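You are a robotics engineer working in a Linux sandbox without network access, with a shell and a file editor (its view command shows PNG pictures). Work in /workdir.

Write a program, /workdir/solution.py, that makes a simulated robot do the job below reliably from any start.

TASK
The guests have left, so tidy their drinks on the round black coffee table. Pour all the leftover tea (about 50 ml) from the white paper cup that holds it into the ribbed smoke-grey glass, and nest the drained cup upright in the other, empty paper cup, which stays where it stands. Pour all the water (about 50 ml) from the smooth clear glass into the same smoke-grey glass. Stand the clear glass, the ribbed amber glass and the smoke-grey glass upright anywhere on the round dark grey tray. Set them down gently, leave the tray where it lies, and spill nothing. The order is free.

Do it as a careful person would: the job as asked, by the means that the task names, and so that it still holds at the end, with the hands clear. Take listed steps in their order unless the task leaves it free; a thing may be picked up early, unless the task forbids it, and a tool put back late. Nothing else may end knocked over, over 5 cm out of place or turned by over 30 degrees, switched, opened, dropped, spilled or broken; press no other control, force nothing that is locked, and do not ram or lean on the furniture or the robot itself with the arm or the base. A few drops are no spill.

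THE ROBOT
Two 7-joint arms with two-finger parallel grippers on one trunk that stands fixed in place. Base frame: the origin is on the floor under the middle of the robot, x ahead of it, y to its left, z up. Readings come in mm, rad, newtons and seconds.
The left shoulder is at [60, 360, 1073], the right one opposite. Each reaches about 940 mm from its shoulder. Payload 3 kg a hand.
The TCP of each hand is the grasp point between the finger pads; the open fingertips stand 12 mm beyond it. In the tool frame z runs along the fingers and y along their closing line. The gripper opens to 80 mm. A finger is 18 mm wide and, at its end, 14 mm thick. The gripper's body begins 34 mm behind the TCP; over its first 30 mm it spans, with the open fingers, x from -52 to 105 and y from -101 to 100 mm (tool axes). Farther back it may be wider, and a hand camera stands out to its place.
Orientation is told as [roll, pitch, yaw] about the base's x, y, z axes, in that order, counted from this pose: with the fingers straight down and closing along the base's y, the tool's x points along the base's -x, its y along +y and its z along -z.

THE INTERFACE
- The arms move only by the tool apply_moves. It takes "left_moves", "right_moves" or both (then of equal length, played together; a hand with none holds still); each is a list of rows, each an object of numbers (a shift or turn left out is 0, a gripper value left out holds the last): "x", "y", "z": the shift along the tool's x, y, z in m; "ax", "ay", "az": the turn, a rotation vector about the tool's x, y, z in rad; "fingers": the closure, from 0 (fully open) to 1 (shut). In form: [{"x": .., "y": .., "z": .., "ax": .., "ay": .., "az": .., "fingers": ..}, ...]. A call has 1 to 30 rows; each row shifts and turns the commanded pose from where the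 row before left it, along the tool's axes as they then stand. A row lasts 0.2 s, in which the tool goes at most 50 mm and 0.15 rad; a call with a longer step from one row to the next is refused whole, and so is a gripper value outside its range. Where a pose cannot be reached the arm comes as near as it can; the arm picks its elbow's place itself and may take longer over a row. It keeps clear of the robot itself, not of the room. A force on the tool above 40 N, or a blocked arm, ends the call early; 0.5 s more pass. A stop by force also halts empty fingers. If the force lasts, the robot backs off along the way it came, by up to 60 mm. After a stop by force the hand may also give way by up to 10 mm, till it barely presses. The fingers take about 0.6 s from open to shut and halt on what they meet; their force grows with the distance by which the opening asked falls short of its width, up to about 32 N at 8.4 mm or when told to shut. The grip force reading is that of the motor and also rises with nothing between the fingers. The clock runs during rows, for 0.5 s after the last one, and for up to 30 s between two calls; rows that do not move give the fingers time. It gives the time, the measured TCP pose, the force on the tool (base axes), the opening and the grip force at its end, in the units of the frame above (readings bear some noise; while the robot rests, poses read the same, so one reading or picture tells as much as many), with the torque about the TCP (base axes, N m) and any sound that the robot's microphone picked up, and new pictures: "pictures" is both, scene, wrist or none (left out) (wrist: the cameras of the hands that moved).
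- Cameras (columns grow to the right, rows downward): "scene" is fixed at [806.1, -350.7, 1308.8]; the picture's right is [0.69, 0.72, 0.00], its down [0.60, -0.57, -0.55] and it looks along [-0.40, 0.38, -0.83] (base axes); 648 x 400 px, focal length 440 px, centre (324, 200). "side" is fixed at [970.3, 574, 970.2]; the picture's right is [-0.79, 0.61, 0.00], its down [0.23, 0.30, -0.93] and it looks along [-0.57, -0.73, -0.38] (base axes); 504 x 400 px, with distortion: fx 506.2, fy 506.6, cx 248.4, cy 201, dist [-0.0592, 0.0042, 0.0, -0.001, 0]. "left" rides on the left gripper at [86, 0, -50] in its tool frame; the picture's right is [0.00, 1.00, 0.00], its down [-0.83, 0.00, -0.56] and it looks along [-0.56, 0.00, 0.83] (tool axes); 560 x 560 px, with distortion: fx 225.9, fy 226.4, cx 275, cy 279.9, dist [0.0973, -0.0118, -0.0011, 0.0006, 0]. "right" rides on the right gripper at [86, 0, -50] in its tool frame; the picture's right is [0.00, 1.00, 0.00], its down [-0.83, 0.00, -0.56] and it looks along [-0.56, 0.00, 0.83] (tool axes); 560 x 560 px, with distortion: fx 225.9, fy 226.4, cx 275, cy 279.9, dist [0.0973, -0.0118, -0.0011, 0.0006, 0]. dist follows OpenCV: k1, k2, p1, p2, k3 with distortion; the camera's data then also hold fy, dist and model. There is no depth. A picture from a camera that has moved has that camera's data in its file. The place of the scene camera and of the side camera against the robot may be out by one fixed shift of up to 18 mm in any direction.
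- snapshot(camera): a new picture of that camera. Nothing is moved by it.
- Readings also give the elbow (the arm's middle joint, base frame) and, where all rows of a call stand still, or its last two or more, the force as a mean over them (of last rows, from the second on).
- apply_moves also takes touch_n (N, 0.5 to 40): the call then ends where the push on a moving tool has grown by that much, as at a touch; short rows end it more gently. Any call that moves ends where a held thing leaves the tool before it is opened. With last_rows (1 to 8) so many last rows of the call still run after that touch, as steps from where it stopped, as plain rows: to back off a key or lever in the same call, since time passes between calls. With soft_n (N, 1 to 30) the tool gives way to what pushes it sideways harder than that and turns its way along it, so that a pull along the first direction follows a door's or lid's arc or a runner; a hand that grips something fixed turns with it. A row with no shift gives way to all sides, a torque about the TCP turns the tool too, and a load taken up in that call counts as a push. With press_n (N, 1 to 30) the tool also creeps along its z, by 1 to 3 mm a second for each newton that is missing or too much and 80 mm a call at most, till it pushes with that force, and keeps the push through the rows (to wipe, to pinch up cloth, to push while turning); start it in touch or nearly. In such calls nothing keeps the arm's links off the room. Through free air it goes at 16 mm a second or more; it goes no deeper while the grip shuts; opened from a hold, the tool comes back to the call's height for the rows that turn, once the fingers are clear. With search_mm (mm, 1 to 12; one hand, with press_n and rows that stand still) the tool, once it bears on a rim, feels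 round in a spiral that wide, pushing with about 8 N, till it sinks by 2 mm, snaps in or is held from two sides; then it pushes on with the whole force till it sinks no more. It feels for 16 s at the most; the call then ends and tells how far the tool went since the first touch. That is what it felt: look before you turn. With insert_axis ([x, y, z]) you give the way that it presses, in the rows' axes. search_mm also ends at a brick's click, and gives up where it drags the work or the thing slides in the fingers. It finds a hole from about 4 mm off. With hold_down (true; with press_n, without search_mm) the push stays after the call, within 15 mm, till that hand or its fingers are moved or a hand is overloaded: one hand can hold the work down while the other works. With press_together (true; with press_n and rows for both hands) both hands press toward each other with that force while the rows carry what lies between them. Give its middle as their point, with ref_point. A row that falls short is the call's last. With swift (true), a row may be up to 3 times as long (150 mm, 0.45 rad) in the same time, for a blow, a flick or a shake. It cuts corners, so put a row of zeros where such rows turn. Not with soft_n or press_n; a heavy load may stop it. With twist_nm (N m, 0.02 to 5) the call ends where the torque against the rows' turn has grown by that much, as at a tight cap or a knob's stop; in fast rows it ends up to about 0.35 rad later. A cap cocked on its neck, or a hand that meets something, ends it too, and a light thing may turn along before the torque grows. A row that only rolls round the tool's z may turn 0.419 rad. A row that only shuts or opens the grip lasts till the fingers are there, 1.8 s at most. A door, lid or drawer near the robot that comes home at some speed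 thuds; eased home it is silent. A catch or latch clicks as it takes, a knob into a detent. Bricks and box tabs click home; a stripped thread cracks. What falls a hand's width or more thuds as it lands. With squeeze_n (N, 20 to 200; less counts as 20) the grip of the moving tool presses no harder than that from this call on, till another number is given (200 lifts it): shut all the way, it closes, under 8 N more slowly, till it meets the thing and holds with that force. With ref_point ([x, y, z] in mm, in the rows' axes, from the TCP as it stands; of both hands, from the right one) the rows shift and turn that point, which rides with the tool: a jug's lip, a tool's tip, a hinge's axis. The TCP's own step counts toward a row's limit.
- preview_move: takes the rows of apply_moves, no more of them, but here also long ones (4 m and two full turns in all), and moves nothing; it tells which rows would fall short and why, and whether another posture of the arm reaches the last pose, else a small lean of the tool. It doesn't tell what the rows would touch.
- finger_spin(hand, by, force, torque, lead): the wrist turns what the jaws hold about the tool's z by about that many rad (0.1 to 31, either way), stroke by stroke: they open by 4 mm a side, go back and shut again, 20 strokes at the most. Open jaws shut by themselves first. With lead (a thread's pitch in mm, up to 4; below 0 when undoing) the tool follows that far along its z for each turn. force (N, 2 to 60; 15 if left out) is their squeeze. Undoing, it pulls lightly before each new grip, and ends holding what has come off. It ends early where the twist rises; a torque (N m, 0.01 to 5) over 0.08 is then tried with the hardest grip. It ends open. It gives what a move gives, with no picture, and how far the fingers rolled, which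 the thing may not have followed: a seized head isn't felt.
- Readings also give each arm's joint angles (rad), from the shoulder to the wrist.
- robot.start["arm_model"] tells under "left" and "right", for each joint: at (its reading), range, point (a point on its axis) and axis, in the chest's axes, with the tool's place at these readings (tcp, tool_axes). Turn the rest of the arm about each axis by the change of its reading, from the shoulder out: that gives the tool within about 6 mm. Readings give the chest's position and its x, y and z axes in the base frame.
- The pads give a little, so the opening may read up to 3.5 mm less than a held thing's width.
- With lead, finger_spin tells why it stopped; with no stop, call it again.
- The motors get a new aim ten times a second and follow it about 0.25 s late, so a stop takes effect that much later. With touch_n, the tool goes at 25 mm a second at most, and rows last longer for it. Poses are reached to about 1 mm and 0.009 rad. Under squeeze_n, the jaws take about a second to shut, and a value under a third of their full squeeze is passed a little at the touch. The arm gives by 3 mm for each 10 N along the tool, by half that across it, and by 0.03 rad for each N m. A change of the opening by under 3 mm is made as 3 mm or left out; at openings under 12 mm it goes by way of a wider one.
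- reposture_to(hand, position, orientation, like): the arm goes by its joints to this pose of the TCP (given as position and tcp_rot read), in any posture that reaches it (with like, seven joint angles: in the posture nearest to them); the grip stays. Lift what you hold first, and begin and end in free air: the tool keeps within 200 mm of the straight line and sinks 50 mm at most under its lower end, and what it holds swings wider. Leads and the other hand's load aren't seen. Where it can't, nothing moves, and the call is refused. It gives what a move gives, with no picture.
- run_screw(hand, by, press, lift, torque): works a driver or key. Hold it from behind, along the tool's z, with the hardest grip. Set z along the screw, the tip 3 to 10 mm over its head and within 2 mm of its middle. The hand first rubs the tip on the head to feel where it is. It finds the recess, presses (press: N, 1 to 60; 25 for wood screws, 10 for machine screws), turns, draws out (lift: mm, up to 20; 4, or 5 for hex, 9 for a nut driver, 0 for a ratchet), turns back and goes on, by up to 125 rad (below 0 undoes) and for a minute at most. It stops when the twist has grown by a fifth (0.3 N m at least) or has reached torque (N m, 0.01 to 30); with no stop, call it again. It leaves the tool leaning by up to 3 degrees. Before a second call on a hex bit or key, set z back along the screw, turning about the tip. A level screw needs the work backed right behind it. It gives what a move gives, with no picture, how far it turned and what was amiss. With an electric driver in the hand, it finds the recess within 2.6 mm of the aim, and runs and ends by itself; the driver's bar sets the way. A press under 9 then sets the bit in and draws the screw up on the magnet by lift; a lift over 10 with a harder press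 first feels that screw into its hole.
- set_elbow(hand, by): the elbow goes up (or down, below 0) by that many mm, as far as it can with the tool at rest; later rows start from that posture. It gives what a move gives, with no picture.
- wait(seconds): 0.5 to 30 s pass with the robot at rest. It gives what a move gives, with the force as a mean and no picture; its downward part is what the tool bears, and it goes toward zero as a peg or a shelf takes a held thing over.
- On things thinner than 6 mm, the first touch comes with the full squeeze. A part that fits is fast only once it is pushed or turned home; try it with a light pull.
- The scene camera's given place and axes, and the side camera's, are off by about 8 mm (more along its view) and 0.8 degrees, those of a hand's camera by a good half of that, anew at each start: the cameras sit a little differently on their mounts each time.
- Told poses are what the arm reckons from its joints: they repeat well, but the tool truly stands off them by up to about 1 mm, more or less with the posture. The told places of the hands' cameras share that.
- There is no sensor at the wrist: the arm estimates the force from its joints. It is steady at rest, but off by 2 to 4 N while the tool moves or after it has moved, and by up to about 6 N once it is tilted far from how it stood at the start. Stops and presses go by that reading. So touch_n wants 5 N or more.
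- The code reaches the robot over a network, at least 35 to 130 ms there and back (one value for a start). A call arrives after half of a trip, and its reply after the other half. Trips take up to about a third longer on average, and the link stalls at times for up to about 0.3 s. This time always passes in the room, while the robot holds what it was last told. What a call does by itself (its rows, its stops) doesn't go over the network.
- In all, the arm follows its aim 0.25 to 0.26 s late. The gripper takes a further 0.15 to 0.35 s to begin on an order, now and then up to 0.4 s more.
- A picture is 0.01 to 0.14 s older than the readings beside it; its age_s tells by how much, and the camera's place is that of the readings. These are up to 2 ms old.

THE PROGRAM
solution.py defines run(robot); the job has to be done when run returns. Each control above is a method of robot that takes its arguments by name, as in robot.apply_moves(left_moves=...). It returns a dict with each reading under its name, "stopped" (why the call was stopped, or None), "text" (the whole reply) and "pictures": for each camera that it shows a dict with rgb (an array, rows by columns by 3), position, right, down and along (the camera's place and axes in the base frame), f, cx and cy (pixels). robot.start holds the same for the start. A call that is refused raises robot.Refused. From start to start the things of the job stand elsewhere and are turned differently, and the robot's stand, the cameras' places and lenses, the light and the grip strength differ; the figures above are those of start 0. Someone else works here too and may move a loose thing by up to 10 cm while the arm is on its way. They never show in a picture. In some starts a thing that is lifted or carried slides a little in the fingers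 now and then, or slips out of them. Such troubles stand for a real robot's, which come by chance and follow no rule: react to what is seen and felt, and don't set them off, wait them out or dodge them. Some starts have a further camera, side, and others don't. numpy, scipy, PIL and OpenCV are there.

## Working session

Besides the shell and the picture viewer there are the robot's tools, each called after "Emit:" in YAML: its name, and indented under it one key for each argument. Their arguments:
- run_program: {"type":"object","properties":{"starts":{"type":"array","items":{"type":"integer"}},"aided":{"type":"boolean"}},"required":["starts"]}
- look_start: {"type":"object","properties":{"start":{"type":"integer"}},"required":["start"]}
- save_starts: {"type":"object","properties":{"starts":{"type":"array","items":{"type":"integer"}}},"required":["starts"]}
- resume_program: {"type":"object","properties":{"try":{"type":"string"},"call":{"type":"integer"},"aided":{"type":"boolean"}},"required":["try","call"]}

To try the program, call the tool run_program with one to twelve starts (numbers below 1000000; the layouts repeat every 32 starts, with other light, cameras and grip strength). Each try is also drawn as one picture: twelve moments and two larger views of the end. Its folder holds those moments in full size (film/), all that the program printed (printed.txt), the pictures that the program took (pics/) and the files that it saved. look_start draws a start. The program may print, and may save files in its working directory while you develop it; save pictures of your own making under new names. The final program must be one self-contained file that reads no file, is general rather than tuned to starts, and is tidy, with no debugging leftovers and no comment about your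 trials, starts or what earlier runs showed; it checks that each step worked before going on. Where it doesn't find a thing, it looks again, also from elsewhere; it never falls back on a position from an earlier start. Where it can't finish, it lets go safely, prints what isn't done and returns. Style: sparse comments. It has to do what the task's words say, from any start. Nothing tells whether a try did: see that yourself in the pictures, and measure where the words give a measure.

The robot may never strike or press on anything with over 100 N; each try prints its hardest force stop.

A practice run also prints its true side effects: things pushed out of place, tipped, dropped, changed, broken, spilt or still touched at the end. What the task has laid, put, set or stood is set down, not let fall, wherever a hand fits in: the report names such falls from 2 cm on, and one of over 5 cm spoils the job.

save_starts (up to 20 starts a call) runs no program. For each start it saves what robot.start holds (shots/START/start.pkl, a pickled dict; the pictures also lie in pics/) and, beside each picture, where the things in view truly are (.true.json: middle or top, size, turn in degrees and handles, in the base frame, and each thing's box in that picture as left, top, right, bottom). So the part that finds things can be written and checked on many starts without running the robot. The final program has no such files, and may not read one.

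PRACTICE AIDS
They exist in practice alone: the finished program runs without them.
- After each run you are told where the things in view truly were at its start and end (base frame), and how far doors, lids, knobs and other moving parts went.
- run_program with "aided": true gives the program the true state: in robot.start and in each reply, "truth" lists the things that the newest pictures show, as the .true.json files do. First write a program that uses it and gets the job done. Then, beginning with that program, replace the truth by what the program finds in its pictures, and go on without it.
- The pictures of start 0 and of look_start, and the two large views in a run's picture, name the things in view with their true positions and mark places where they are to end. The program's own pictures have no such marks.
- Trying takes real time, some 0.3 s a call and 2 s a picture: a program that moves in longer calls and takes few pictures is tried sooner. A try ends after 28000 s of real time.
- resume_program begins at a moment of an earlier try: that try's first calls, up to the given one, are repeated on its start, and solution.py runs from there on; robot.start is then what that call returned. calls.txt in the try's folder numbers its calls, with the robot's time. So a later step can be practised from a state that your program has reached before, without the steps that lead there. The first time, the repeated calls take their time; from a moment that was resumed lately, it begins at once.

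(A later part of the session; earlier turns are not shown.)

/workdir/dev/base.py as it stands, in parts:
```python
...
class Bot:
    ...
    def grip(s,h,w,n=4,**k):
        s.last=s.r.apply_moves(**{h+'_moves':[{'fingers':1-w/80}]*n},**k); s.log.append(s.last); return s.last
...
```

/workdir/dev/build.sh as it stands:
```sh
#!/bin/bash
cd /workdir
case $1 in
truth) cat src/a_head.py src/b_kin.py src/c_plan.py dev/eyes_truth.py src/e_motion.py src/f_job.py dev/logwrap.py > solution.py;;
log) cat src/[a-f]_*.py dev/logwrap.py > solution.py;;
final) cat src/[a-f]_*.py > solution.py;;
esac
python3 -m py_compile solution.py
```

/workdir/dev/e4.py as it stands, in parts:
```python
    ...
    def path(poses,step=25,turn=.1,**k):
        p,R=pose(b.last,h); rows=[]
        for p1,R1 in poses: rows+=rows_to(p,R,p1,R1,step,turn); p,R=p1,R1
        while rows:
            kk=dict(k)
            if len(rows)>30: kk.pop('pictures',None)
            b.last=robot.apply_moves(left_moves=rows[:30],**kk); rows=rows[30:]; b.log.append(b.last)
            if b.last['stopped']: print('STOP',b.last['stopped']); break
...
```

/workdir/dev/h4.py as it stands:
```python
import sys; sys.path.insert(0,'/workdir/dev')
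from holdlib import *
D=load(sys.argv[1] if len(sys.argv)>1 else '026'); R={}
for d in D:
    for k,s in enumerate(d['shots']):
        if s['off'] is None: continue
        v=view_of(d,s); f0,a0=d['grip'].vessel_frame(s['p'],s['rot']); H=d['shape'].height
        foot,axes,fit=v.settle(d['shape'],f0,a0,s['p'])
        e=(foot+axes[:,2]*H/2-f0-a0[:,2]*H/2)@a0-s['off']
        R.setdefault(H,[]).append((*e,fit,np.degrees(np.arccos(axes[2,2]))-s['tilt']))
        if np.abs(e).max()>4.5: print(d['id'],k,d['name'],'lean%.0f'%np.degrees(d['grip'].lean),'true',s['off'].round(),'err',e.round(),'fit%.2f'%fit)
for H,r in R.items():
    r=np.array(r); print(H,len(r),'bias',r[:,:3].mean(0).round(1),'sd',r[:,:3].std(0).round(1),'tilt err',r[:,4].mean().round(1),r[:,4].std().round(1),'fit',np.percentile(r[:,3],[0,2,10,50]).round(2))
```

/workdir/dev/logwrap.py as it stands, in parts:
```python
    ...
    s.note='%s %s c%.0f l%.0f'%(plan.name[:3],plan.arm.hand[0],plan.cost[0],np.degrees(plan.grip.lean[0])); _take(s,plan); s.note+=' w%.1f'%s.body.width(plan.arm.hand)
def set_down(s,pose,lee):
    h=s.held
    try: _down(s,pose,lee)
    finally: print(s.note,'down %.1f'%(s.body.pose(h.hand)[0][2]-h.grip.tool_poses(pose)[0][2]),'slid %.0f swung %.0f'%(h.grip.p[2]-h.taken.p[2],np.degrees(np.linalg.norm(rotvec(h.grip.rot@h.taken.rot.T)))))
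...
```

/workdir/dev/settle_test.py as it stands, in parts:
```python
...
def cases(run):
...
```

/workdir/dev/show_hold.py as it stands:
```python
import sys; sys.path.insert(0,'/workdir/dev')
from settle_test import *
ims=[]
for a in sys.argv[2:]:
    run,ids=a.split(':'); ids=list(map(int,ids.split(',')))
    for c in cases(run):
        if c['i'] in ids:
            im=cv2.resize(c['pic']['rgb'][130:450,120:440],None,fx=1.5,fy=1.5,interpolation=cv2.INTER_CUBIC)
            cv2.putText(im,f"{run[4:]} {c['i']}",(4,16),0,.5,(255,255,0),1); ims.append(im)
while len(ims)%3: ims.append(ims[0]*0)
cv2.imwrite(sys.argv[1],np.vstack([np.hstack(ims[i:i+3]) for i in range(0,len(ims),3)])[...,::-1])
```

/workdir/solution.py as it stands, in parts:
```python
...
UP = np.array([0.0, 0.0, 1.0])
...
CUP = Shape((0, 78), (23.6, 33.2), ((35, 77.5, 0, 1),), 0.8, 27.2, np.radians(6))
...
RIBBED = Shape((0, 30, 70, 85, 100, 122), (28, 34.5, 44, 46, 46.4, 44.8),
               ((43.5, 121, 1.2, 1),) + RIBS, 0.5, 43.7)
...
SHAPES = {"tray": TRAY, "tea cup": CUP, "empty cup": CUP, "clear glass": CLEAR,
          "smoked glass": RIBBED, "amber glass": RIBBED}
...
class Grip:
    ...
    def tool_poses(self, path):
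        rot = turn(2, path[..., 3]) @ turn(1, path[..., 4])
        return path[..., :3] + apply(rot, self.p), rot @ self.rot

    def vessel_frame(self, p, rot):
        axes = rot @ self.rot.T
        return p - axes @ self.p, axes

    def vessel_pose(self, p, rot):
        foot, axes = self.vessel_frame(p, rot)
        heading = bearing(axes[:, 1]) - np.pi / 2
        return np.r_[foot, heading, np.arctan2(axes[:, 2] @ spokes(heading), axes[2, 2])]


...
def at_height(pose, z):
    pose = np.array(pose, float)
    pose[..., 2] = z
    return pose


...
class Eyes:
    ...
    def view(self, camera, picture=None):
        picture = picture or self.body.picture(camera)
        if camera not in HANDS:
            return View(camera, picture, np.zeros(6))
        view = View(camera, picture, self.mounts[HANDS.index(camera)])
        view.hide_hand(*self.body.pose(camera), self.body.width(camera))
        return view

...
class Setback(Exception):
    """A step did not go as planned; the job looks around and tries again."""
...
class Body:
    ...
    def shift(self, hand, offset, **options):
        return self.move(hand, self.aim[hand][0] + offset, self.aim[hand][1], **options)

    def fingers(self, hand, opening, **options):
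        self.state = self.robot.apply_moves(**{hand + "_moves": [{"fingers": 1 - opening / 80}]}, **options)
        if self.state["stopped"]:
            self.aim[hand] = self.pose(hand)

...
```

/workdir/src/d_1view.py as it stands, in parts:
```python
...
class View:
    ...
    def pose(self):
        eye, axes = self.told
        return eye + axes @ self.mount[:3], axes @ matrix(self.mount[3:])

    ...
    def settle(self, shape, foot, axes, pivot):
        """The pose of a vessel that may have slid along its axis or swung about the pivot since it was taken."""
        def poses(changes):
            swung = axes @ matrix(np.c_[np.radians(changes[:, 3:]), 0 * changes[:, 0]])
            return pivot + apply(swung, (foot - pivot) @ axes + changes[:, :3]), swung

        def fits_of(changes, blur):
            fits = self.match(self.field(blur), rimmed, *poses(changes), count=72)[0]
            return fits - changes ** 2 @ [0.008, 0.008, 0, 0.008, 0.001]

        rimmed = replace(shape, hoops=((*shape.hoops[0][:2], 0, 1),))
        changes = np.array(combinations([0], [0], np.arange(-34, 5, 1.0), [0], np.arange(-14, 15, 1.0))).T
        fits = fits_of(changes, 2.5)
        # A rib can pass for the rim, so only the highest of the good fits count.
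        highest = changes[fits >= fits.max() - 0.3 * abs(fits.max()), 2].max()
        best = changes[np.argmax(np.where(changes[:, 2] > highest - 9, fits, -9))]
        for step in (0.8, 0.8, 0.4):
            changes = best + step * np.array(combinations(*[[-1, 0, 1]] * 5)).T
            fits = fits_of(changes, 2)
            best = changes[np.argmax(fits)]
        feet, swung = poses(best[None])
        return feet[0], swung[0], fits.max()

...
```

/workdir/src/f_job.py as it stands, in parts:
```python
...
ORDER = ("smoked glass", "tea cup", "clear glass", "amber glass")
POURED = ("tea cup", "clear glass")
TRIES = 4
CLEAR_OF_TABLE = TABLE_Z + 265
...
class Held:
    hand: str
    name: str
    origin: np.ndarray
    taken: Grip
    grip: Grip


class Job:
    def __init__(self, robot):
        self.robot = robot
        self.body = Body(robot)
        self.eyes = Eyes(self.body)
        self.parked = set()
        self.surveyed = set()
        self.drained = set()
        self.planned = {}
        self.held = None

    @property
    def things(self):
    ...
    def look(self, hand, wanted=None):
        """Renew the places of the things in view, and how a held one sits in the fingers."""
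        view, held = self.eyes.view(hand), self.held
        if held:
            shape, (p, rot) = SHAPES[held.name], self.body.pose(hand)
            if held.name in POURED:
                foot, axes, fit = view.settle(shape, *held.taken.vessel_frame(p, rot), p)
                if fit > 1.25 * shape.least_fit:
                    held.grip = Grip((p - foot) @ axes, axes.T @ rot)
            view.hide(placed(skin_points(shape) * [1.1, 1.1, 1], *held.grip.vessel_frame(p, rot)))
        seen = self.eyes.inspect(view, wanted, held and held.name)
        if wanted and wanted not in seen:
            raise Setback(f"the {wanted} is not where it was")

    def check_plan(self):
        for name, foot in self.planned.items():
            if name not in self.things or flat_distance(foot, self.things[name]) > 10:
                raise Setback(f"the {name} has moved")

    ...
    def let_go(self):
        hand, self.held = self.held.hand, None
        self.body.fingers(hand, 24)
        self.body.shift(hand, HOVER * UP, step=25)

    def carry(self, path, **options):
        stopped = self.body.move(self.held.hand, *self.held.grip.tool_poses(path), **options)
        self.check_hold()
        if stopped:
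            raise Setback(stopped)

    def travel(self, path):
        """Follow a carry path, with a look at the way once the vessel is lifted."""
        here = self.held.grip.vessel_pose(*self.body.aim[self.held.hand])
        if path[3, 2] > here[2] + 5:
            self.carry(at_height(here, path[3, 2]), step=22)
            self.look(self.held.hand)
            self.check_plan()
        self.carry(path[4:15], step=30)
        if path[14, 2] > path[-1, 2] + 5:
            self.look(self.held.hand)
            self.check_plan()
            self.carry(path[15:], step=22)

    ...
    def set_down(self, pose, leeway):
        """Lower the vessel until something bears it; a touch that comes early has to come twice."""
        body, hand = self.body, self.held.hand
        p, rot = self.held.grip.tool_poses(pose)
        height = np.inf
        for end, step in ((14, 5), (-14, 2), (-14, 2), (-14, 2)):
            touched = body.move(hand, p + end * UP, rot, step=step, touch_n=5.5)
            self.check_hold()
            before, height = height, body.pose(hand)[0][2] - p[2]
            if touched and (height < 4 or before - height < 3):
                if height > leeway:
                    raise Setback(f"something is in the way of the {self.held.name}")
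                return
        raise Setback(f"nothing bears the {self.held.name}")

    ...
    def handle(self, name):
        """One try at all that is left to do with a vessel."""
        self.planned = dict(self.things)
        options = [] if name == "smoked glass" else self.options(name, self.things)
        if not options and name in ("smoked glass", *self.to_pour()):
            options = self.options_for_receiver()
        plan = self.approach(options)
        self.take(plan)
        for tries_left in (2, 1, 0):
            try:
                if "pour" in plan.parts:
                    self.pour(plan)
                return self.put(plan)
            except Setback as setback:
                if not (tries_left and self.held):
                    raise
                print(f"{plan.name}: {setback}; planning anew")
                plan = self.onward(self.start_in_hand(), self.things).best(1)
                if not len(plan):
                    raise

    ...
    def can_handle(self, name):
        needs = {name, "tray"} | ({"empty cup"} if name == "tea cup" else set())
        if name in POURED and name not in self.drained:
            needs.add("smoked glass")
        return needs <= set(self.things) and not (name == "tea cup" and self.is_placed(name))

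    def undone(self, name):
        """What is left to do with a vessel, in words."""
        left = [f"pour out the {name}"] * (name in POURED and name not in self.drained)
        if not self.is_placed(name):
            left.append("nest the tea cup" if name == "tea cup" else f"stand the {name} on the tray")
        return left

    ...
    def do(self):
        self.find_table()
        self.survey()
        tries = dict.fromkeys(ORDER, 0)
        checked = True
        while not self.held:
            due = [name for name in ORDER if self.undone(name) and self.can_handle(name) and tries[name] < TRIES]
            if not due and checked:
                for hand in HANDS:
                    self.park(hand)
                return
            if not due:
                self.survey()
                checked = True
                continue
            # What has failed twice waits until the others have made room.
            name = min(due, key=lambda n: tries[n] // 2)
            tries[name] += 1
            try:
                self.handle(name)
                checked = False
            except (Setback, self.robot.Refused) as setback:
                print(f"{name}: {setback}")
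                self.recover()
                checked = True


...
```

```bash
cd /workdir && cp -r src src_bak2 && python3 - <<'EOF'
p='src/d_1view.py'; s=open(p).read()
old=s[s.index("        # A rib can pass for the rim"):s.index("        best = changes[np.argmax(np.where(")]
new='''        # A rib can pass for the rim, so only the highest of the good fits count.
        highest = changes[fits >= fits.max() - 0.28 * abs(fits.max()) * (shape is RIBBED), 2].max()
'''
s=s.replace(old,new); open(p,'w').write(s)

p='src/f_job.py'; s=open(p).read()
def rep(old,new):
    global s
    assert s.count(old)==1,old
    s=s.replace(old,new)
rep('''            if held.name in POURED:
                foot, axes, fit = view.settle(shape, *held.taken.vessel_frame(p, rot), p)
                if fit > 1.25 * shape.least_fit:
                    held.grip = Grip((p - foot) @ axes, axes.T @ rot)
''','''            foot, axes, fit = view.settle(shape, *held.taken.vessel_frame(p, rot), p)
            if fit > 0.4:
                held.grip = Grip((p - foot) @ axes, axes.T @ rot)
''')
rep('''    taken: Grip
    grip: Grip
''','''    taken: Grip
    grip: Grip

    @property
    def slide(self):
        return max(self.grip.p[2] - self.taken.p[2], 0)

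    @property
    def at_fingertips(self):
        return SHAPES[self.name].height - self.grip.p[2] < 6
''')
rep('''        self.planned = {}
        self.held = None
''','''        self.planned = {}
        self.tries = dict.fromkeys(ORDER, 0)
        self.held = None
''')
rep('''    def travel(self, path):
        """Follow a carry path, with a look at the way once the vessel is lifted."""
        here = self.held.grip.vessel_pose(*self.body.aim[self.held.hand])
        if path[3, 2] > here[2] + 5:
            self.carry(at_height(here, path[3, 2]), step=22)
            self.look(self.held.hand)
            self.check_plan()
        self.carry(path[4:15], step=30)
''','''    def lift(self, plan):
        """Up to the height of the carry; a vessel that slides far is set down again, to be taken anew."""
        held = self.held
        here = held.grip.vessel_pose(*self.body.aim[held.hand])
        self.carry(at_height(here, plan.parts["bring" if "pour" in plan.parts else "carry"][0, 3, 2]), step=22)
        self.look(held.hand)
        if held.at_fingertips and self.tries[held.name] < TRIES - 1:
            self.set_down(here, leeway=30)
            self.let_go()
            raise Setback(f"the {held.name} has slid in the fingers")

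    def travel(self, path):
        self.check_plan()
        self.carry(path[3:15], step=30)
''')
rep('''        body, hand = self.body, self.held.hand
        p, rot = self.held.grip.tool_poses(pose)
        height = np.inf
        for end, step in ((14, 5), (-14, 2), (-14, 2), (-14, 2)):
''','''        body, hand, slide = self.body, self.held.hand, self.held.slide
        p, rot = self.held.grip.tool_poses(pose)
        height = np.inf
        for end, step in [(14, 5)] + 3 * [(-14 - slide, 2)]:
''')
rep("if touched and (height < 4 or before - height < 3):","if touched and (height < 4 - slide or before - height < 3):")
rep('''        self.take(plan)
        for tries_left''','''        self.take(plan)
        self.lift(plan)
        for tries_left''')
rep('''        tries = dict.fromkeys(ORDER, 0)
        checked = True
        while not self.held:
            due = [name for name in ORDER if self.undone(name) and self.can_handle(name) and tries[name] < TRIES]
''','''        checked = True
        while not self.held:
            due = [name for name in ORDER if self.undone(name) and self.can_handle(name) and self.tries[name] < TRIES]
''')
rep('''            name = min(due, key=lambda n: tries[n] // 2)
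            tries[name] += 1
''','''            name = min(due, key=lambda n: self.tries[n] // 2)
            self.tries[name] += 1
''')
rep("TRIES = 4","TRIES = 5")
open(p,'w').write(s)
EOF
python3 dev/h4.py
cat > dev/inject2.py <<'EOF'

_t3=Job.take; seen_=set()
def take(s,plan):
    _t3(s,plan)
    if plan.name in seen_: return
    seen_.add(plan.name); h=s.held
    rng=np.random.default_rng(int(abs(s.body.pose(h.hand)[0][0]*100)))
    depth=SHAPES[h.name].height-h.grip.p[2]; d=rng.uniform(5,depth+5)
    print('INJECT slide',h.name,round(d)); aim=s.body.aim[h.hand]
    s.body.fingers(h.hand,14); s.body.shift(h.hand,d*UP,step=10); s.body.fingers(h.hand,0,squeeze_n=20 if SHAPES[h.name] is CUP else 200)
    s.body.aim[h.hand]=aim[0]+d*UP,aim[1]
    s._d=d
_vp=Job.lift
def lift(s,plan):
    d=getattr(s,'_d',0); s._d=0
    if d:
        # the program reads its start pose from the aim: hand it the pose from before the slide
        real=Grip.vessel_pose
        def once(g,p,rot):
            Grip.vessel_pose=real; return real(g,p-d*UP,rot)
        Grip.vessel_pose=once
    return _vp(s,plan)
Job.take,Job.lift=take,lift
EOF
dev/build.sh log && cat dev/inject2.py >> solution.py && python3 -m py_compile solution.py && echo ok
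```

```text
4.2 0 smoked glass lean27 true [ 2. -0.  0.] err [ 4. -2.  6.] fit0.57
122 163 bias [0.7 0.1 0.9] sd [1.  0.9 1.3] tilt err 0.3 1.1 fit [0.41 0.42 0.47 0.58]
78 90 bias [-0.7 -0.1 -0.1] sd [0.8 1.  0.9] tilt err 0.1 0.8 fit [0.46 0.54 0.6  0.78]
118 83 bias [ 0.4 -0.   1. ] sd [1.1 1.  1.2] tilt err 0.2 1.2 fit [0.46 0.53 0.6  0.73]
ok
```

Emit:
run_program:
  starts: [12,14,16,17,18,19,20,21]
  aided: true

```text
start 12: the program crashed; ended at 69 s after 46 calls; force stops 0; side effects: paper cup is still touched; picture: runs/027_start12/film.png
truly, at the start (base frame, mm): used paper cup middle [382.0, 57.0, 464.0], turned 180.0 degrees; used smoked glass middle [502.0, 94.0, 486.0], turned 180.0 degrees; used paper cup middle [352.0, -36.0, 464.0], turned 180.0 degrees; used clear glass middle [612.0, 99.0, 484.0], turned 180.0 degrees; round tray middle [562.0, -143.0, 437.0], turned 180.0 degrees; used amber glass middle [722.0, 29.0, 486.0], turned 180.0 degrees
truly, at the end (base frame, mm): used paper cup middle [378.0, 57.0, 602.0], turned 179.0 degrees; used smoked glass middle [497.0, -81.0, 490.0], turned 137.0 degrees; used paper cup middle [352.0, -36.0, 464.0], turned 180.0 degrees; used clear glass middle [612.0, 99.0, 484.0], turned 180.0 degrees; round tray middle [562.0, -143.0, 437.0], turned 180.0 degrees; used amber glass middle [722.0, 29.0, 486.0], turned 180.0 degrees; round coffee table middle [552.0, -78.0, 212.0], turned 180.0 degrees
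INJECT slide smoked glass 7
smo r c0 l0 w3.0 down 0.5 slid 6 swung 1
INJECT slide tea cup 17
real 96 cpu 17
Traceback (most recent call last):
  File "solution.py", line 1435, in run
    try: _run(L)
         ~~~~^^^
  File "solution.py", line 1398, in run
    job.do()
    ~~~~~~^^
  File "solution.py", line 1388, in do
    self.handle(name)
    ~~~~~~~~~~~^^^^^^
  File "solution.py", line 1313, in handle
    self.lift(plan)
    ~~~~~~~~~^^^^^^
  File "solution.py", line 1459, in lift
    return _vp(s,plan)
  File "solution.py", line 1246, in lift
    self.set_down(here, leeway=30)
    ~~~~~~~~~~~~~^^^^^^^^^^^^^^^^^
TypeError: set_down() got an unexpected keyword argument 'leeway'

start 14: the program crashed; ended at 40 s after 23 calls; force stops 0; side effects: glass smoke is still touched; picture: runs/027_start14/film.png
truly, at the start (base frame, mm): used paper cup middle [371.0, 107.0, 464.0], turned -180.0 degrees; used smoked glass middle [491.0, 144.0, 486.0], turned -180.0 degrees; used paper cup middle [341.0, 15.0, 464.0], turned -180.0 degrees; used clear glass middle [605.0, 132.0, 484.0], turned 105.0 degrees; round tray middle [551.0, -93.0, 437.0], turned -180.0 degrees; used amber glass middle [711.0, 79.0, 486.0], turned -180.0 degrees
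truly, at the end (base frame, mm): used paper cup middle [371.0, 107.0, 464.0], turned 180.0 degrees; used smoked glass middle [489.0, 144.0, 511.0], turned -179.0 degrees; used paper cup middle [341.0, 15.0, 464.0], turned 180.0 degrees; used clear glass middle [605.0, 132.0, 484.0], turned 104.0 degrees; round tray middle [551.0, -93.0, 437.0], turned 180.0 degrees; used amber glass middle [711.0, 79.0, 486.0], turned 180.0 degrees; round coffee table middle [541.0, -28.0, 212.0], turned 180.0 degrees
INJECT slide smoked glass 21
real 61 cpu 14
Traceback (most recent call last):
  File "solution.py", line 1435, in run
    try: _run(L)
         ~~~~^^^
  File "solution.py", line 1398, in run
    job.do()
    ~~~~~~^^
  File "solution.py", line 1388, in do
    self.handle(name)
    ~~~~~~~~~~~^^^^^^
  File "solution.py", line 1313, in handle
    self.lift(plan)
    ~~~~~~~~~^^^^^^
  File "solution.py", line 1459, in lift
    return _vp(s,plan)
  File "solution.py", line 1246, in lift
    self.set_down(here, leeway=30)
    ~~~~~~~~~~~~~^^^^^^^^^^^^^^^^^
TypeError: set_down() got an unexpected keyword argument 'leeway'

start 16: the program crashed; ended at 38 s after 23 calls; force stops 0; side effects: glass smoke is still touched; picture: runs/027_start16/film.png
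truly, at the start (base frame, mm): used paper cup middle [370.0, 212.0, 464.0], turned 180.0 degrees; used smoked glass middle [490.0, 249.0, 486.0], turned 180.0 degrees; used paper cup middle [340.0, 119.0, 464.0], turned 180.0 degrees; used clear glass middle [600.0, 254.0, 484.0], turned 180.0 degrees; round tray middle [550.0, 12.0, 437.0], turned 180.0 degrees; used amber glass middle [710.0, 184.0, 486.0], turned 180.0 degrees
truly, at the end (base frame, mm): used paper cup middle [370.0, 212.0, 464.0], turned 180.0 degrees; used smoked glass middle [491.0, 249.0, 512.0], turned 179.0 degrees; used paper cup middle [340.0, 119.0, 464.0], turned 180.0 degrees; used clear glass middle [600.0, 254.0, 484.0], turned 180.0 degrees; round tray middle [550.0, 12.0, 437.0], turned 180.0 degrees; used amber glass middle [710.0, 184.0, 486.0], turned 180.0 degrees; round coffee table middle [540.0, 77.0, 212.0], turned 180.0 degrees
INJECT slide smoked glass 21
real 66 cpu 13
Traceback (most recent call last):
  File "solution.py", line 1435, in run
    try: _run(L)
         ~~~~^^^
  File "solution.py", line 1398, in run
    job.do()
    ~~~~~~^^
  File "solution.py", line 1388, in do
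    self.handle(name)
    ~~~~~~~~~~~^^^^^^
  File "solution.py", line 1313, in handle
    self.lift(plan)
    ~~~~~~~~~^^^^^^
  File "solution.py", line 1459, in lift
    return _vp(s,plan)
  File "solution.py", line 1246, in lift
    self.set_down(here, leeway=30)
    ~~~~~~~~~~~~~^^^^^^^^^^^^^^^^^
TypeError: set_down() got an unexpected keyword argument 'leeway'

start 17: the program crashed; ended at 72 s after 51 calls; force stops 0; side effects: paper cup is still touched; picture: runs/027_start17/film.png
truly, at the start (base frame, mm): used paper cup middle [420.0, 242.0, 464.0], turned -180.0 degrees; used smoked glass middle [520.0, 274.0, 486.0], turned -95.0 degrees; used paper cup middle [390.0, 150.0, 464.0], turned -180.0 degrees; used clear glass middle [650.0, 285.0, 484.0], turned -180.0 degrees; round tray middle [600.0, 42.0, 437.0], turned -180.0 degrees; used amber glass middle [760.0, 214.0, 486.0], turned -180.0 degrees
truly, at the end (base frame, mm): used paper cup middle [417.0, 241.0, 601.0], turned -178.0 degrees; used smoked glass middle [566.0, 128.0, 490.0], turned -127.0 degrees; used paper cup middle [390.0, 150.0, 464.0], turned 180.0 degrees; used clear glass middle [650.0, 285.0, 484.0], turned 180.0 degrees; round tray middle [600.0, 42.0, 437.0], turned 180.0 degrees; used amber glass middle [760.0, 214.0, 486.0], turned 180.0 degrees; round coffee table middle [590.0, 107.0, 212.0], turned 180.0 degrees
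INJECT slide smoked glass 13
smo l c0 l0 w4.3 down 1.4 slid 11 swung 0
INJECT slide tea cup 18
real 104 cpu 15
Traceback (most recent call last):
  File "solution.py", line 1435, in run
    try: _run(L)
         ~~~~^^^
  File "solution.py", line 1398, in run
    job.do()
    ~~~~~~^^
  File "solution.py", line 1388, in do
    self.handle(name)
    ~~~~~~~~~~~^^^^^^
  File "solution.py", line 1313, in handle
    self.lift(plan)
    ~~~~~~~~~^^^^^^
  File "solution.py", line 1459, in lift
    return _vp(s,plan)
  File "solution.py", line 1246, in lift
    self.set_down(here, leeway=30)
    ~~~~~~~~~~~~~^^^^^^^^^^^^^^^^^
TypeError: set_down() got an unexpected keyword argument 'leeway'

start 18: the program crashed; ended at 125 s after 80 calls; force stops 0; side effects: glass clear is still touched; picture: runs/027_start18/film.png
truly, at the start (base frame, mm): used paper cup middle [369.0, 57.0, 464.0], turned 180.0 degrees; used smoked glass middle [489.0, 94.0, 486.0], turned 180.0 degrees; used paper cup middle [339.0, -36.0, 464.0], turned 180.0 degrees; used clear glass middle [596.0, 83.0, 484.0], turned -97.0 degrees; round tray middle [549.0, -143.0, 437.0], turned 180.0 degrees; used amber glass middle [709.0, 29.0, 486.0], turned 180.0 degrees
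truly, at the end (base frame, mm): used paper cup middle [340.0, -35.0, 494.0], turned 95.0 degrees; used smoked glass middle [461.0, -110.0, 490.0], turned 135.0 degrees; used paper cup middle [340.0, -35.0, 464.0], turned -180.0 degrees; used clear glass middle [595.0, 82.0, 621.0], turned -95.0 degrees; round tray middle [549.0, -143.0, 437.0], turned 180.0 degrees; used amber glass middle [709.0, 29.0, 486.0], turned 180.0 degrees; round coffee table middle [539.0, -78.0, 212.0], turned 180.0 degrees
INJECT slide smoked glass 6
smo r c0 l0 w4.8 down 0.3 slid 6 swung 2
INJECT slide tea cup 7
tea r c1 l0 w3.9 down 0.4 slid 6 swung 2
INJECT slide clear glass 19
real 190 cpu 21
Traceback (most recent call last):
  File "solution.py", line 1435, in run
    try: _run(L)
         ~~~~^^^
  File "solution.py", line 1398, in run
    job.do()
    ~~~~~~^^
  File "solution.py", line 1388, in do
    self.handle(name)
    ~~~~~~~~~~~^^^^^^
  File "solution.py", line 1313, in handle
    self.lift(plan)
    ~~~~~~~~~^^^^^^
  File "solution.py", line 1459, in lift
    return _vp(s,plan)
  File "solution.py", line 1246, in lift
    self.set_down(here, leeway=30)
    ~~~~~~~~~~~~~^^^^^^^^^^^^^^^^^
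TypeError: set_down() got an unexpected keyword argument 'leeway'

start 19: the program crashed; ended at 40 s after 23 calls; force stops 0; side effects: glass smoke is still touched; picture: runs/027_start19/film.png
truly, at the start (base frame, mm): used paper cup middle [370.0, 197.0, 464.0], turned 180.0 degrees; used smoked glass middle [490.0, 234.0, 486.0], turned 180.0 degrees; used paper cup middle [340.0, 104.0, 464.0], turned 180.0 degrees; used clear glass middle [600.0, 239.0, 484.0], turned 180.0 degrees; round tray middle [550.0, -3.0, 437.0], turned 180.0 degrees; used amber glass middle [710.0, 169.0, 486.0], turned 180.0 degrees
truly, at the end (base frame, mm): used paper cup middle [370.0, 197.0, 464.0], turned 180.0 degrees; used smoked glass middle [491.0, 236.0, 512.0], turned -180.0 degrees; used paper cup middle [340.0, 104.0, 464.0], turned 180.0 degrees; used clear glass middle [600.0, 239.0, 484.0], turned 180.0 degrees; round tray middle [550.0, -3.0, 437.0], turned 180.0 degrees; used amber glass middle [710.0, 169.0, 486.0], turned 180.0 degrees; round coffee table middle [540.0, 62.0, 212.0], turned 180.0 degrees
INJECT slide smoked glass 21
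real 69 cpu 14
Traceback (most recent call last):
  File "solution.py", line 1435, in run
    try: _run(L)
         ~~~~^^^
  File "solution.py", line 1398, in run
    job.do()
    ~~~~~~^^
  File "solution.py", line 1388, in do
    self.handle(name)
    ~~~~~~~~~~~^^^^^^
  File "solution.py", line 1313, in handle
    self.lift(plan)
    ~~~~~~~~~^^^^^^
  File "solution.py", line 1459, in lift
    return _vp(s,plan)
  File "solution.py", line 1246, in lift
    self.set_down(here, leeway=30)
    ~~~~~~~~~~~~~^^^^^^^^^^^^^^^^^
TypeError: set_down() got an unexpected keyword argument 'leeway'

start 20: the program crashed; ended at 39 s after 23 calls; force stops 0; side effects: glass smoke is still touched; picture: runs/027_start20/film.png
truly, at the start (base frame, mm): used paper cup middle [488.0, 159.0, 464.0], turned 135.0 degrees; used smoked glass middle [599.0, 100.0, 486.0], turned 135.0 degrees; used paper cup middle [401.0, 114.0, 464.0], turned 135.0 degrees; used clear glass middle [681.0, 26.0, 484.0], turned 135.0 degrees; round tray middle [474.0, -110.0, 437.0], turned 135.0 degrees; used amber glass middle [709.0, -101.0, 486.0], turned 135.0 degrees
truly, at the end (base frame, mm): used paper cup middle [488.0, 159.0, 464.0], turned 135.0 degrees; used smoked glass middle [600.0, 101.0, 517.0], turned 135.0 degrees; used paper cup middle [401.0, 114.0, 464.0], turned 135.0 degrees; used clear glass middle [681.0, 26.0, 484.0], turned 135.0 degrees; round tray middle [474.0, -110.0, 437.0], turned 135.0 degrees; used amber glass middle [709.0, -101.0, 486.0], turned 135.0 degrees; round coffee table middle [513.0, -57.0, 212.0], turned 135.0 degrees
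INJECT slide smoked glass 15
real 68 cpu 15
Traceback (most recent call last):
  File "solution.py", line 1435, in run
    try: _run(L)
         ~~~~^^^
  File "solution.py", line 1398, in run
    job.do()
    ~~~~~~^^
  File "solution.py", line 1388, in do
    self.handle(name)
    ~~~~~~~~~~~^^^^^^
  File "solution.py", line 1313, in handle
    self.lift(plan)
    ~~~~~~~~~^^^^^^
  File "solution.py", line 1459, in lift
    return _vp(s,plan)
  File "solution.py", line 1246, in lift
    self.set_down(here, leeway=30)
    ~~~~~~~~~~~~~^^^^^^^^^^^^^^^^^
TypeError: set_down() got an unexpected keyword argument 'leeway'

start 21: the program crashed; ended at 40 s after 23 calls; force stops 0; side effects: glass smoke is still touched; picture: runs/027_start21/film.png
truly, at the start (base frame, mm): used paper cup middle [370.0, 89.0, 464.0], turned 180.0 degrees; used smoked glass middle [490.0, 126.0, 486.0], turned 180.0 degrees; used paper cup middle [340.0, -4.0, 464.0], turned 180.0 degrees; used clear glass middle [600.0, 131.0, 484.0], turned 180.0 degrees; round tray middle [550.0, -111.0, 437.0], turned 180.0 degrees; used amber glass middle [710.0, 61.0, 486.0], turned 180.0 degrees
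truly, at the end (base frame, mm): used paper cup middle [370.0, 89.0, 464.0], turned 180.0 degrees; used smoked glass middle [489.0, 127.0, 513.0], turned -178.0 degrees; used paper cup middle [340.0, -4.0, 464.0], turned 180.0 degrees; used clear glass middle [600.0, 131.0, 484.0], turned 180.0 degrees; round tray middle [550.0, -111.0, 437.0], turned 180.0 degrees; used amber glass middle [710.0, 61.0, 486.0], turned 180.0 degrees; round coffee table middle [540.0, -46.0, 212.0], turned 180.0 degrees
INJECT slide smoked glass 20
real 71 cpu 15
Traceback (most recent call last):
  File "solution.py", line 1435, in run
    try: _run(L)
         ~~~~^^^
  File "solution.py", line 1398, in run
    job.do()
    ~~~~~~^^
  File "solution.py", line 1388, in do
    self.handle(name)
    ~~~~~~~~~~~^^^^^^
  File "solution.py", line 1313, in handle
    self.lift(plan)
    ~~~~~~~~~^^^^^^
  File "solution.py", line 1459, in lift
    return _vp(s,plan)
  File "solution.py", line 1246, in lift
    self.set_down(here, leeway=30)
    ~~~~~~~~~~~~~^^^^^^^^^^^^^^^^^
TypeError: set_down() got an unexpected keyword argument 'leeway'
```

```bash
cd /workdir && sed -i 's/def set_down(s,pose,lee):/def set_down(s,pose,leeway):/; s/_down(s,pose,lee)/_down(s,pose,leeway)/' dev/logwrap.py && dev/build.sh log && cat dev/inject2.py >> solution.py && python3 -m py_compile solution.py && rm -rf runs/027* runs/008* runs/009* runs/010* && echo ok
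```

```text
ok
```

Emit:
run_program:
  starts: [12,14,16,17,18,20]
  aided: true

```text
start 12: the program ran to its end; ended at 386 s after 239 calls; force stops 0; side effects: none; picture: runs/028_start12/film.png
truly, at the start (base frame, mm): used paper cup middle [382.0, 57.0, 464.0], turned 180.0 degrees; used smoked glass middle [502.0, 94.0, 486.0], turned 180.0 degrees; used paper cup middle [352.0, -36.0, 464.0], turned 180.0 degrees; used clear glass middle [612.0, 99.0, 484.0], turned 180.0 degrees; round tray middle [562.0, -143.0, 437.0], turned 180.0 degrees; used amber glass middle [722.0, 29.0, 486.0], turned 180.0 degrees
truly, at the end (base frame, mm): used paper cup middle [352.0, -36.0, 493.0], turned 109.0 degrees; used smoked glass middle [498.0, -81.0, 490.0], turned 137.0 degrees; used paper cup middle [352.0, -36.0, 464.0], turned -179.0 degrees; used clear glass middle [526.0, -229.0, 488.0], turned -20.0 degrees; round tray middle [562.0, -143.0, 437.0], turned 180.0 degrees; used amber glass middle [628.0, -78.0, 490.0], turned 149.0 degrees
INJECT slide smoked glass 23
smo r c0 l0 w3.2 down 2.0 slid 21 swung 0
smoked glass: the smoked glass has slid in the fingers
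smo r c0 l0 w3.0 down 0.5 slid -1 swung 0
INJECT slide tea cup 11
tea r c1 l0 w4.8 down 0.9 slid 10 swung 2
tea cup: the tea cup has slid in the fingers
tea r c1 l0 w4.8 down -0.8 slid -0 swung 1
INJECT slide clear glass 20
cle r c3 l14 w5.0 down 0.7 slid 20 swung 1
clear glass: the clear glass has slid in the fingers
cle r c3 l14 w5.0 down 1.0 slid -0 swung 2
INJECT slide amber glass 18
amb l c2 l0 w4.8 down 1.8 slid 16 swung 1
amber glass: the amber glass has slid in the fingers
amb l c1 l0 w4.8 down 0.9 slid -1 swung 1
All done.
real 700 cpu 68

start 14: the program ran to its end; ended at 267 s after 166 calls; force stops 0; side effects: none; picture: runs/028_start14/film.png
truly, at the start (base frame, mm): used paper cup middle [371.0, 107.0, 464.0], turned -180.0 degrees; used smoked glass middle [491.0, 144.0, 486.0], turned -180.0 degrees; used paper cup middle [341.0, 15.0, 464.0], turned -180.0 degrees; used clear glass middle [605.0, 132.0, 484.0], turned 105.0 degrees; round tray middle [551.0, -93.0, 437.0], turned -180.0 degrees; used amber glass middle [711.0, 79.0, 486.0], turned -180.0 degrees
truly, at the end (base frame, mm): used paper cup middle [342.0, 13.0, 493.0], turned 81.0 degrees; used smoked glass middle [485.0, -31.0, 490.0], turned 137.0 degrees; used paper cup middle [342.0, 13.0, 464.0], turned -179.0 degrees; used clear glass middle [516.0, -178.0, 488.0], turned -94.0 degrees; round tray middle [551.0, -93.0, 437.0], turned 180.0 degrees; used amber glass middle [613.0, -31.0, 490.0], turned 155.0 degrees
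INJECT slide smoked glass 18
smo r c0 l0 w3.2 down 2.7 slid 16 swung 1
smoked glass: the smoked glass has slid in the fingers
smo r c0 l0 w3.8 down 1.5 slid 4 swung 4
INJECT slide tea cup 7
tea r c2 l0 w4.6 down -0.7 slid 6 swung 1
INJECT slide clear glass 6
cle r c4 l14 w5.2 down 1.4 slid 6 swung 2
INJECT slide amber glass 12
amb l c1 l0 w4.6 down 2.7 slid 10 swung 1
All done.
real 470 cpu 48

start 16: the program ran to its end; ended at 389 s after 249 calls; force stops 0; side effects: none; picture: runs/028_start16/film.png
truly, at the start (base frame, mm): used paper cup middle [370.0, 212.0, 464.0], turned 180.0 degrees; used smoked glass middle [490.0, 249.0, 486.0], turned 180.0 degrees; used paper cup middle [340.0, 119.0, 464.0], turned 180.0 degrees; used clear glass middle [600.0, 254.0, 484.0], turned 180.0 degrees; round tray middle [550.0, 12.0, 437.0], turned 180.0 degrees; used amber glass middle [710.0, 184.0, 486.0], turned 180.0 degrees
truly, at the end (base frame, mm): used paper cup middle [339.0, 119.0, 495.0], turned -12.0 degrees; used smoked glass middle [513.0, 107.0, 490.0], turned 180.0 degrees; used paper cup middle [339.0, 119.0, 464.0], turned -180.0 degrees; used clear glass middle [465.0, -24.0, 488.0], turned -102.0 degrees; round tray middle [550.0, 12.0, 437.0], turned 180.0 degrees; used amber glass middle [645.0, 11.0, 490.0], turned 148.0 degrees
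INJECT slide smoked glass 20
smo l c0 l0 w4.2 down 2.1 slid 17 swung 0
smoked glass: the smoked glass has slid in the fingers
smo l c0 l0 w4.0 down -14.9 slid 14 swung 2
smoked glass: the smoked glass has slid in the fingers
INJECT slide tea cup 19
tea l c2 l0 w4.4 down 0.4 slid 18 swung 1
tea cup: the tea cup has slid in the fingers
tea l c2 l0 w4.4 down -0.1 slid -0 swung 1
INJECT slide clear glass 15
cle l c2 l14 w4.8 down 1.5 slid 14 swung 0
clear glass: the clear glass has slid in the fingers
cle l c2 l14 w5.0 down 1.2 slid -1 swung 1
INJECT slide amber glass 23
amb l c0 l0 w3.0 down 1.7 slid 22 swung 1
amber glass: the amber glass has slid in the fingers
amb l c0 l0 w2.8 down 1.7 slid -3 swung 1
smo l c0 l0 w3.6 down -9.0 slid 10 swung 6
All done.
real 722 cpu 68

start 17: the program ran to its end; ended at 353 s after 227 calls; force stops 0; side effects: none; picture: runs/028_start17/film.png
truly, at the start (base frame, mm): used paper cup middle [420.0, 242.0, 464.0], turned -180.0 degrees; used smoked glass middle [520.0, 274.0, 486.0], turned -95.0 degrees; used paper cup middle [390.0, 150.0, 464.0], turned -180.0 degrees; used clear glass middle [650.0, 285.0, 484.0], turned -180.0 degrees; round tray middle [600.0, 42.0, 437.0], turned -180.0 degrees; used amber glass middle [760.0, 214.0, 486.0], turned -180.0 degrees
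truly, at the end (base frame, mm): used paper cup middle [390.0, 150.0, 493.0], turned -136.0 degrees; used smoked glass middle [566.0, 128.0, 490.0], turned -132.0 degrees; used paper cup middle [390.0, 150.0, 464.0], turned 179.0 degrees; used clear glass middle [564.0, -43.0, 488.0], turned 126.0 degrees; round tray middle [600.0, 42.0, 437.0], turned -180.0 degrees; used amber glass middle [686.0, 78.0, 490.0], turned 118.0 degrees
INJECT slide smoked glass 16
smo l c0 l0 w4.4 down 1.3 slid 15 swung 0
smoked glass: the smoked glass has slid in the fingers
smo l c0 l0 w4.3 down 0.7 slid -0 swung 0
INJECT slide tea cup 12
tea l c1 l0 w3.9 down -0.4 slid 13 swung 0
tea cup: the tea cup has slid in the fingers
tea l c1 l0 w4.1 down -0.4 slid 1 swung 0
INJECT slide clear glass 14
  [132] stopped: stopped in row 5 (left hand): the held thing left the tool; the commanded pose is now the measured one
clear glass: the clear glass is not between the fingers
cle l c3 l14 w4.6 down 0.4 slid 0 swung 3
INJECT slide amber glass 21
amb l c0 l0 w2.8 down 1.4 slid 19 swung 1
amber glass: the amber glass has slid in the fingers
amb l c0 l0 w2.9 down -0.1 slid 1 swung 2
All done.
real 669 cpu 55

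start 18: the program ran to its end; ended at 343 s after 215 calls; force stops 0; side effects: none; picture: runs/028_start18/film.png
truly, at the start (base frame, mm): used paper cup middle [369.0, 57.0, 464.0], turned 180.0 degrees; used smoked glass middle [489.0, 94.0, 486.0], turned 180.0 degrees; used paper cup middle [339.0, -36.0, 464.0], turned 180.0 degrees; used clear glass middle [596.0, 83.0, 484.0], turned -97.0 degrees; round tray middle [549.0, -143.0, 437.0], turned 180.0 degrees; used amber glass middle [709.0, 29.0, 486.0], turned 180.0 degrees
truly, at the end (base frame, mm): used paper cup middle [339.0, -35.0, 493.0], turned 97.0 degrees; used smoked glass middle [463.0, -108.0, 490.0], turned 136.0 degrees; used paper cup middle [339.0, -35.0, 464.0], turned -180.0 degrees; used clear glass middle [546.0, -234.0, 488.0], turned 17.0 degrees; round tray middle [549.0, -143.0, 437.0], turned 180.0 degrees; used amber glass middle [615.0, -78.0, 490.0], turned -179.0 degrees
INJECT slide smoked glass 24
smo r c0 l0 w4.8 down 1.0 slid 23 swung 1
smoked glass: the smoked glass has slid in the fingers
smo r c0 l0 w4.8 down -0.1 slid -0 swung 1
INJECT slide tea cup 8
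tea r c1 l0 w4.2 down -0.4 slid 9 swung 1
INJECT slide clear glass 16
cle r c3 l14 w4.5 down 2.0 slid 15 swung 0
clear glass: the clear glass has slid in the fingers
cle r c3 l14 w3.9 down 3.5 slid -3 swung 2
INJECT slide amber glass 19
amb l c1 l0 w4.5 down 1.1 slid 17 swung 1
amber glass: the amber glass has slid in the fingers
amb l c1 l0 w4.5 down 0.8 slid -1 swung 1
All done.
real 621 cpu 60

start 20: the program ran to its end; ended at 363 s after 217 calls; force stops 0; side effects: none; picture: runs/028_start20/film.png
truly, at the start (base frame, mm): used paper cup middle [488.0, 159.0, 464.0], turned 135.0 degrees; used smoked glass middle [599.0, 100.0, 486.0], turned 135.0 degrees; used paper cup middle [401.0, 114.0, 464.0], turned 135.0 degrees; used clear glass middle [681.0, 26.0, 484.0], turned 135.0 degrees; round tray middle [474.0, -110.0, 437.0], turned 135.0 degrees; used amber glass middle [709.0, -101.0, 486.0], turned 135.0 degrees
truly, at the end (base frame, mm): used paper cup middle [403.0, 114.0, 493.0], turned -141.0 degrees; used smoked glass middle [407.0, -44.0, 490.0], turned -165.0 degrees; used paper cup middle [403.0, 114.0, 464.0], turned 134.0 degrees; used clear glass middle [439.0, -196.0, 488.0], turned 155.0 degrees; round tray middle [474.0, -110.0, 437.0], turned 135.0 degrees; used amber glass middle [558.0, -75.0, 490.0], turned -164.0 degrees
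INJECT slide smoked glass 15
smo r c0 l0 w2.9 down 1.9 slid 13 swung 1
INJECT slide tea cup 17
tea l c2 l0 w4.6 down 0.2 slid 17 swung 0
tea cup: the tea cup has slid in the fingers
tea l c1 l0 w4.4 down 0.1 slid 0 swung 1
INJECT slide clear glass 17
cle l c3 l14 w4.4 down 0.5 slid 17 swung 1
clear glass: the clear glass has slid in the fingers
cle l c3 l14 w4.6 down 0.2 slid 1 swung 2
INJECT slide amber glass 16
amb r c0 l0 w4.2 down 0.6 slid 16 swung 1
amber glass: the amber glass has slid in the fingers
amb r c0 l0 w4.2 down 0.1 slid 1 swung 1
All done.
real 658 cpu 52
```

```bash
cd /workdir && python3 - <<'EOF'
import sys; sys.path.insert(0,'/workdir/dev')
from settle_test import *
for c in cases('028_start16'):
    if 'smoke' in c['name']: print(c['i'],end=' ')
print()
for c in cases('028_start14'):
    if 'smoke' in c['name']: print(c['i'],end=' ')
EOF
```

```text
23 48 232 234 
23 48 50 
```

```bash
cd /workdir && python3 dev/show_hold.py dev/m.png 028_start16:23,48,232,234 028_start14:48,50
```

```text
(no output)
```

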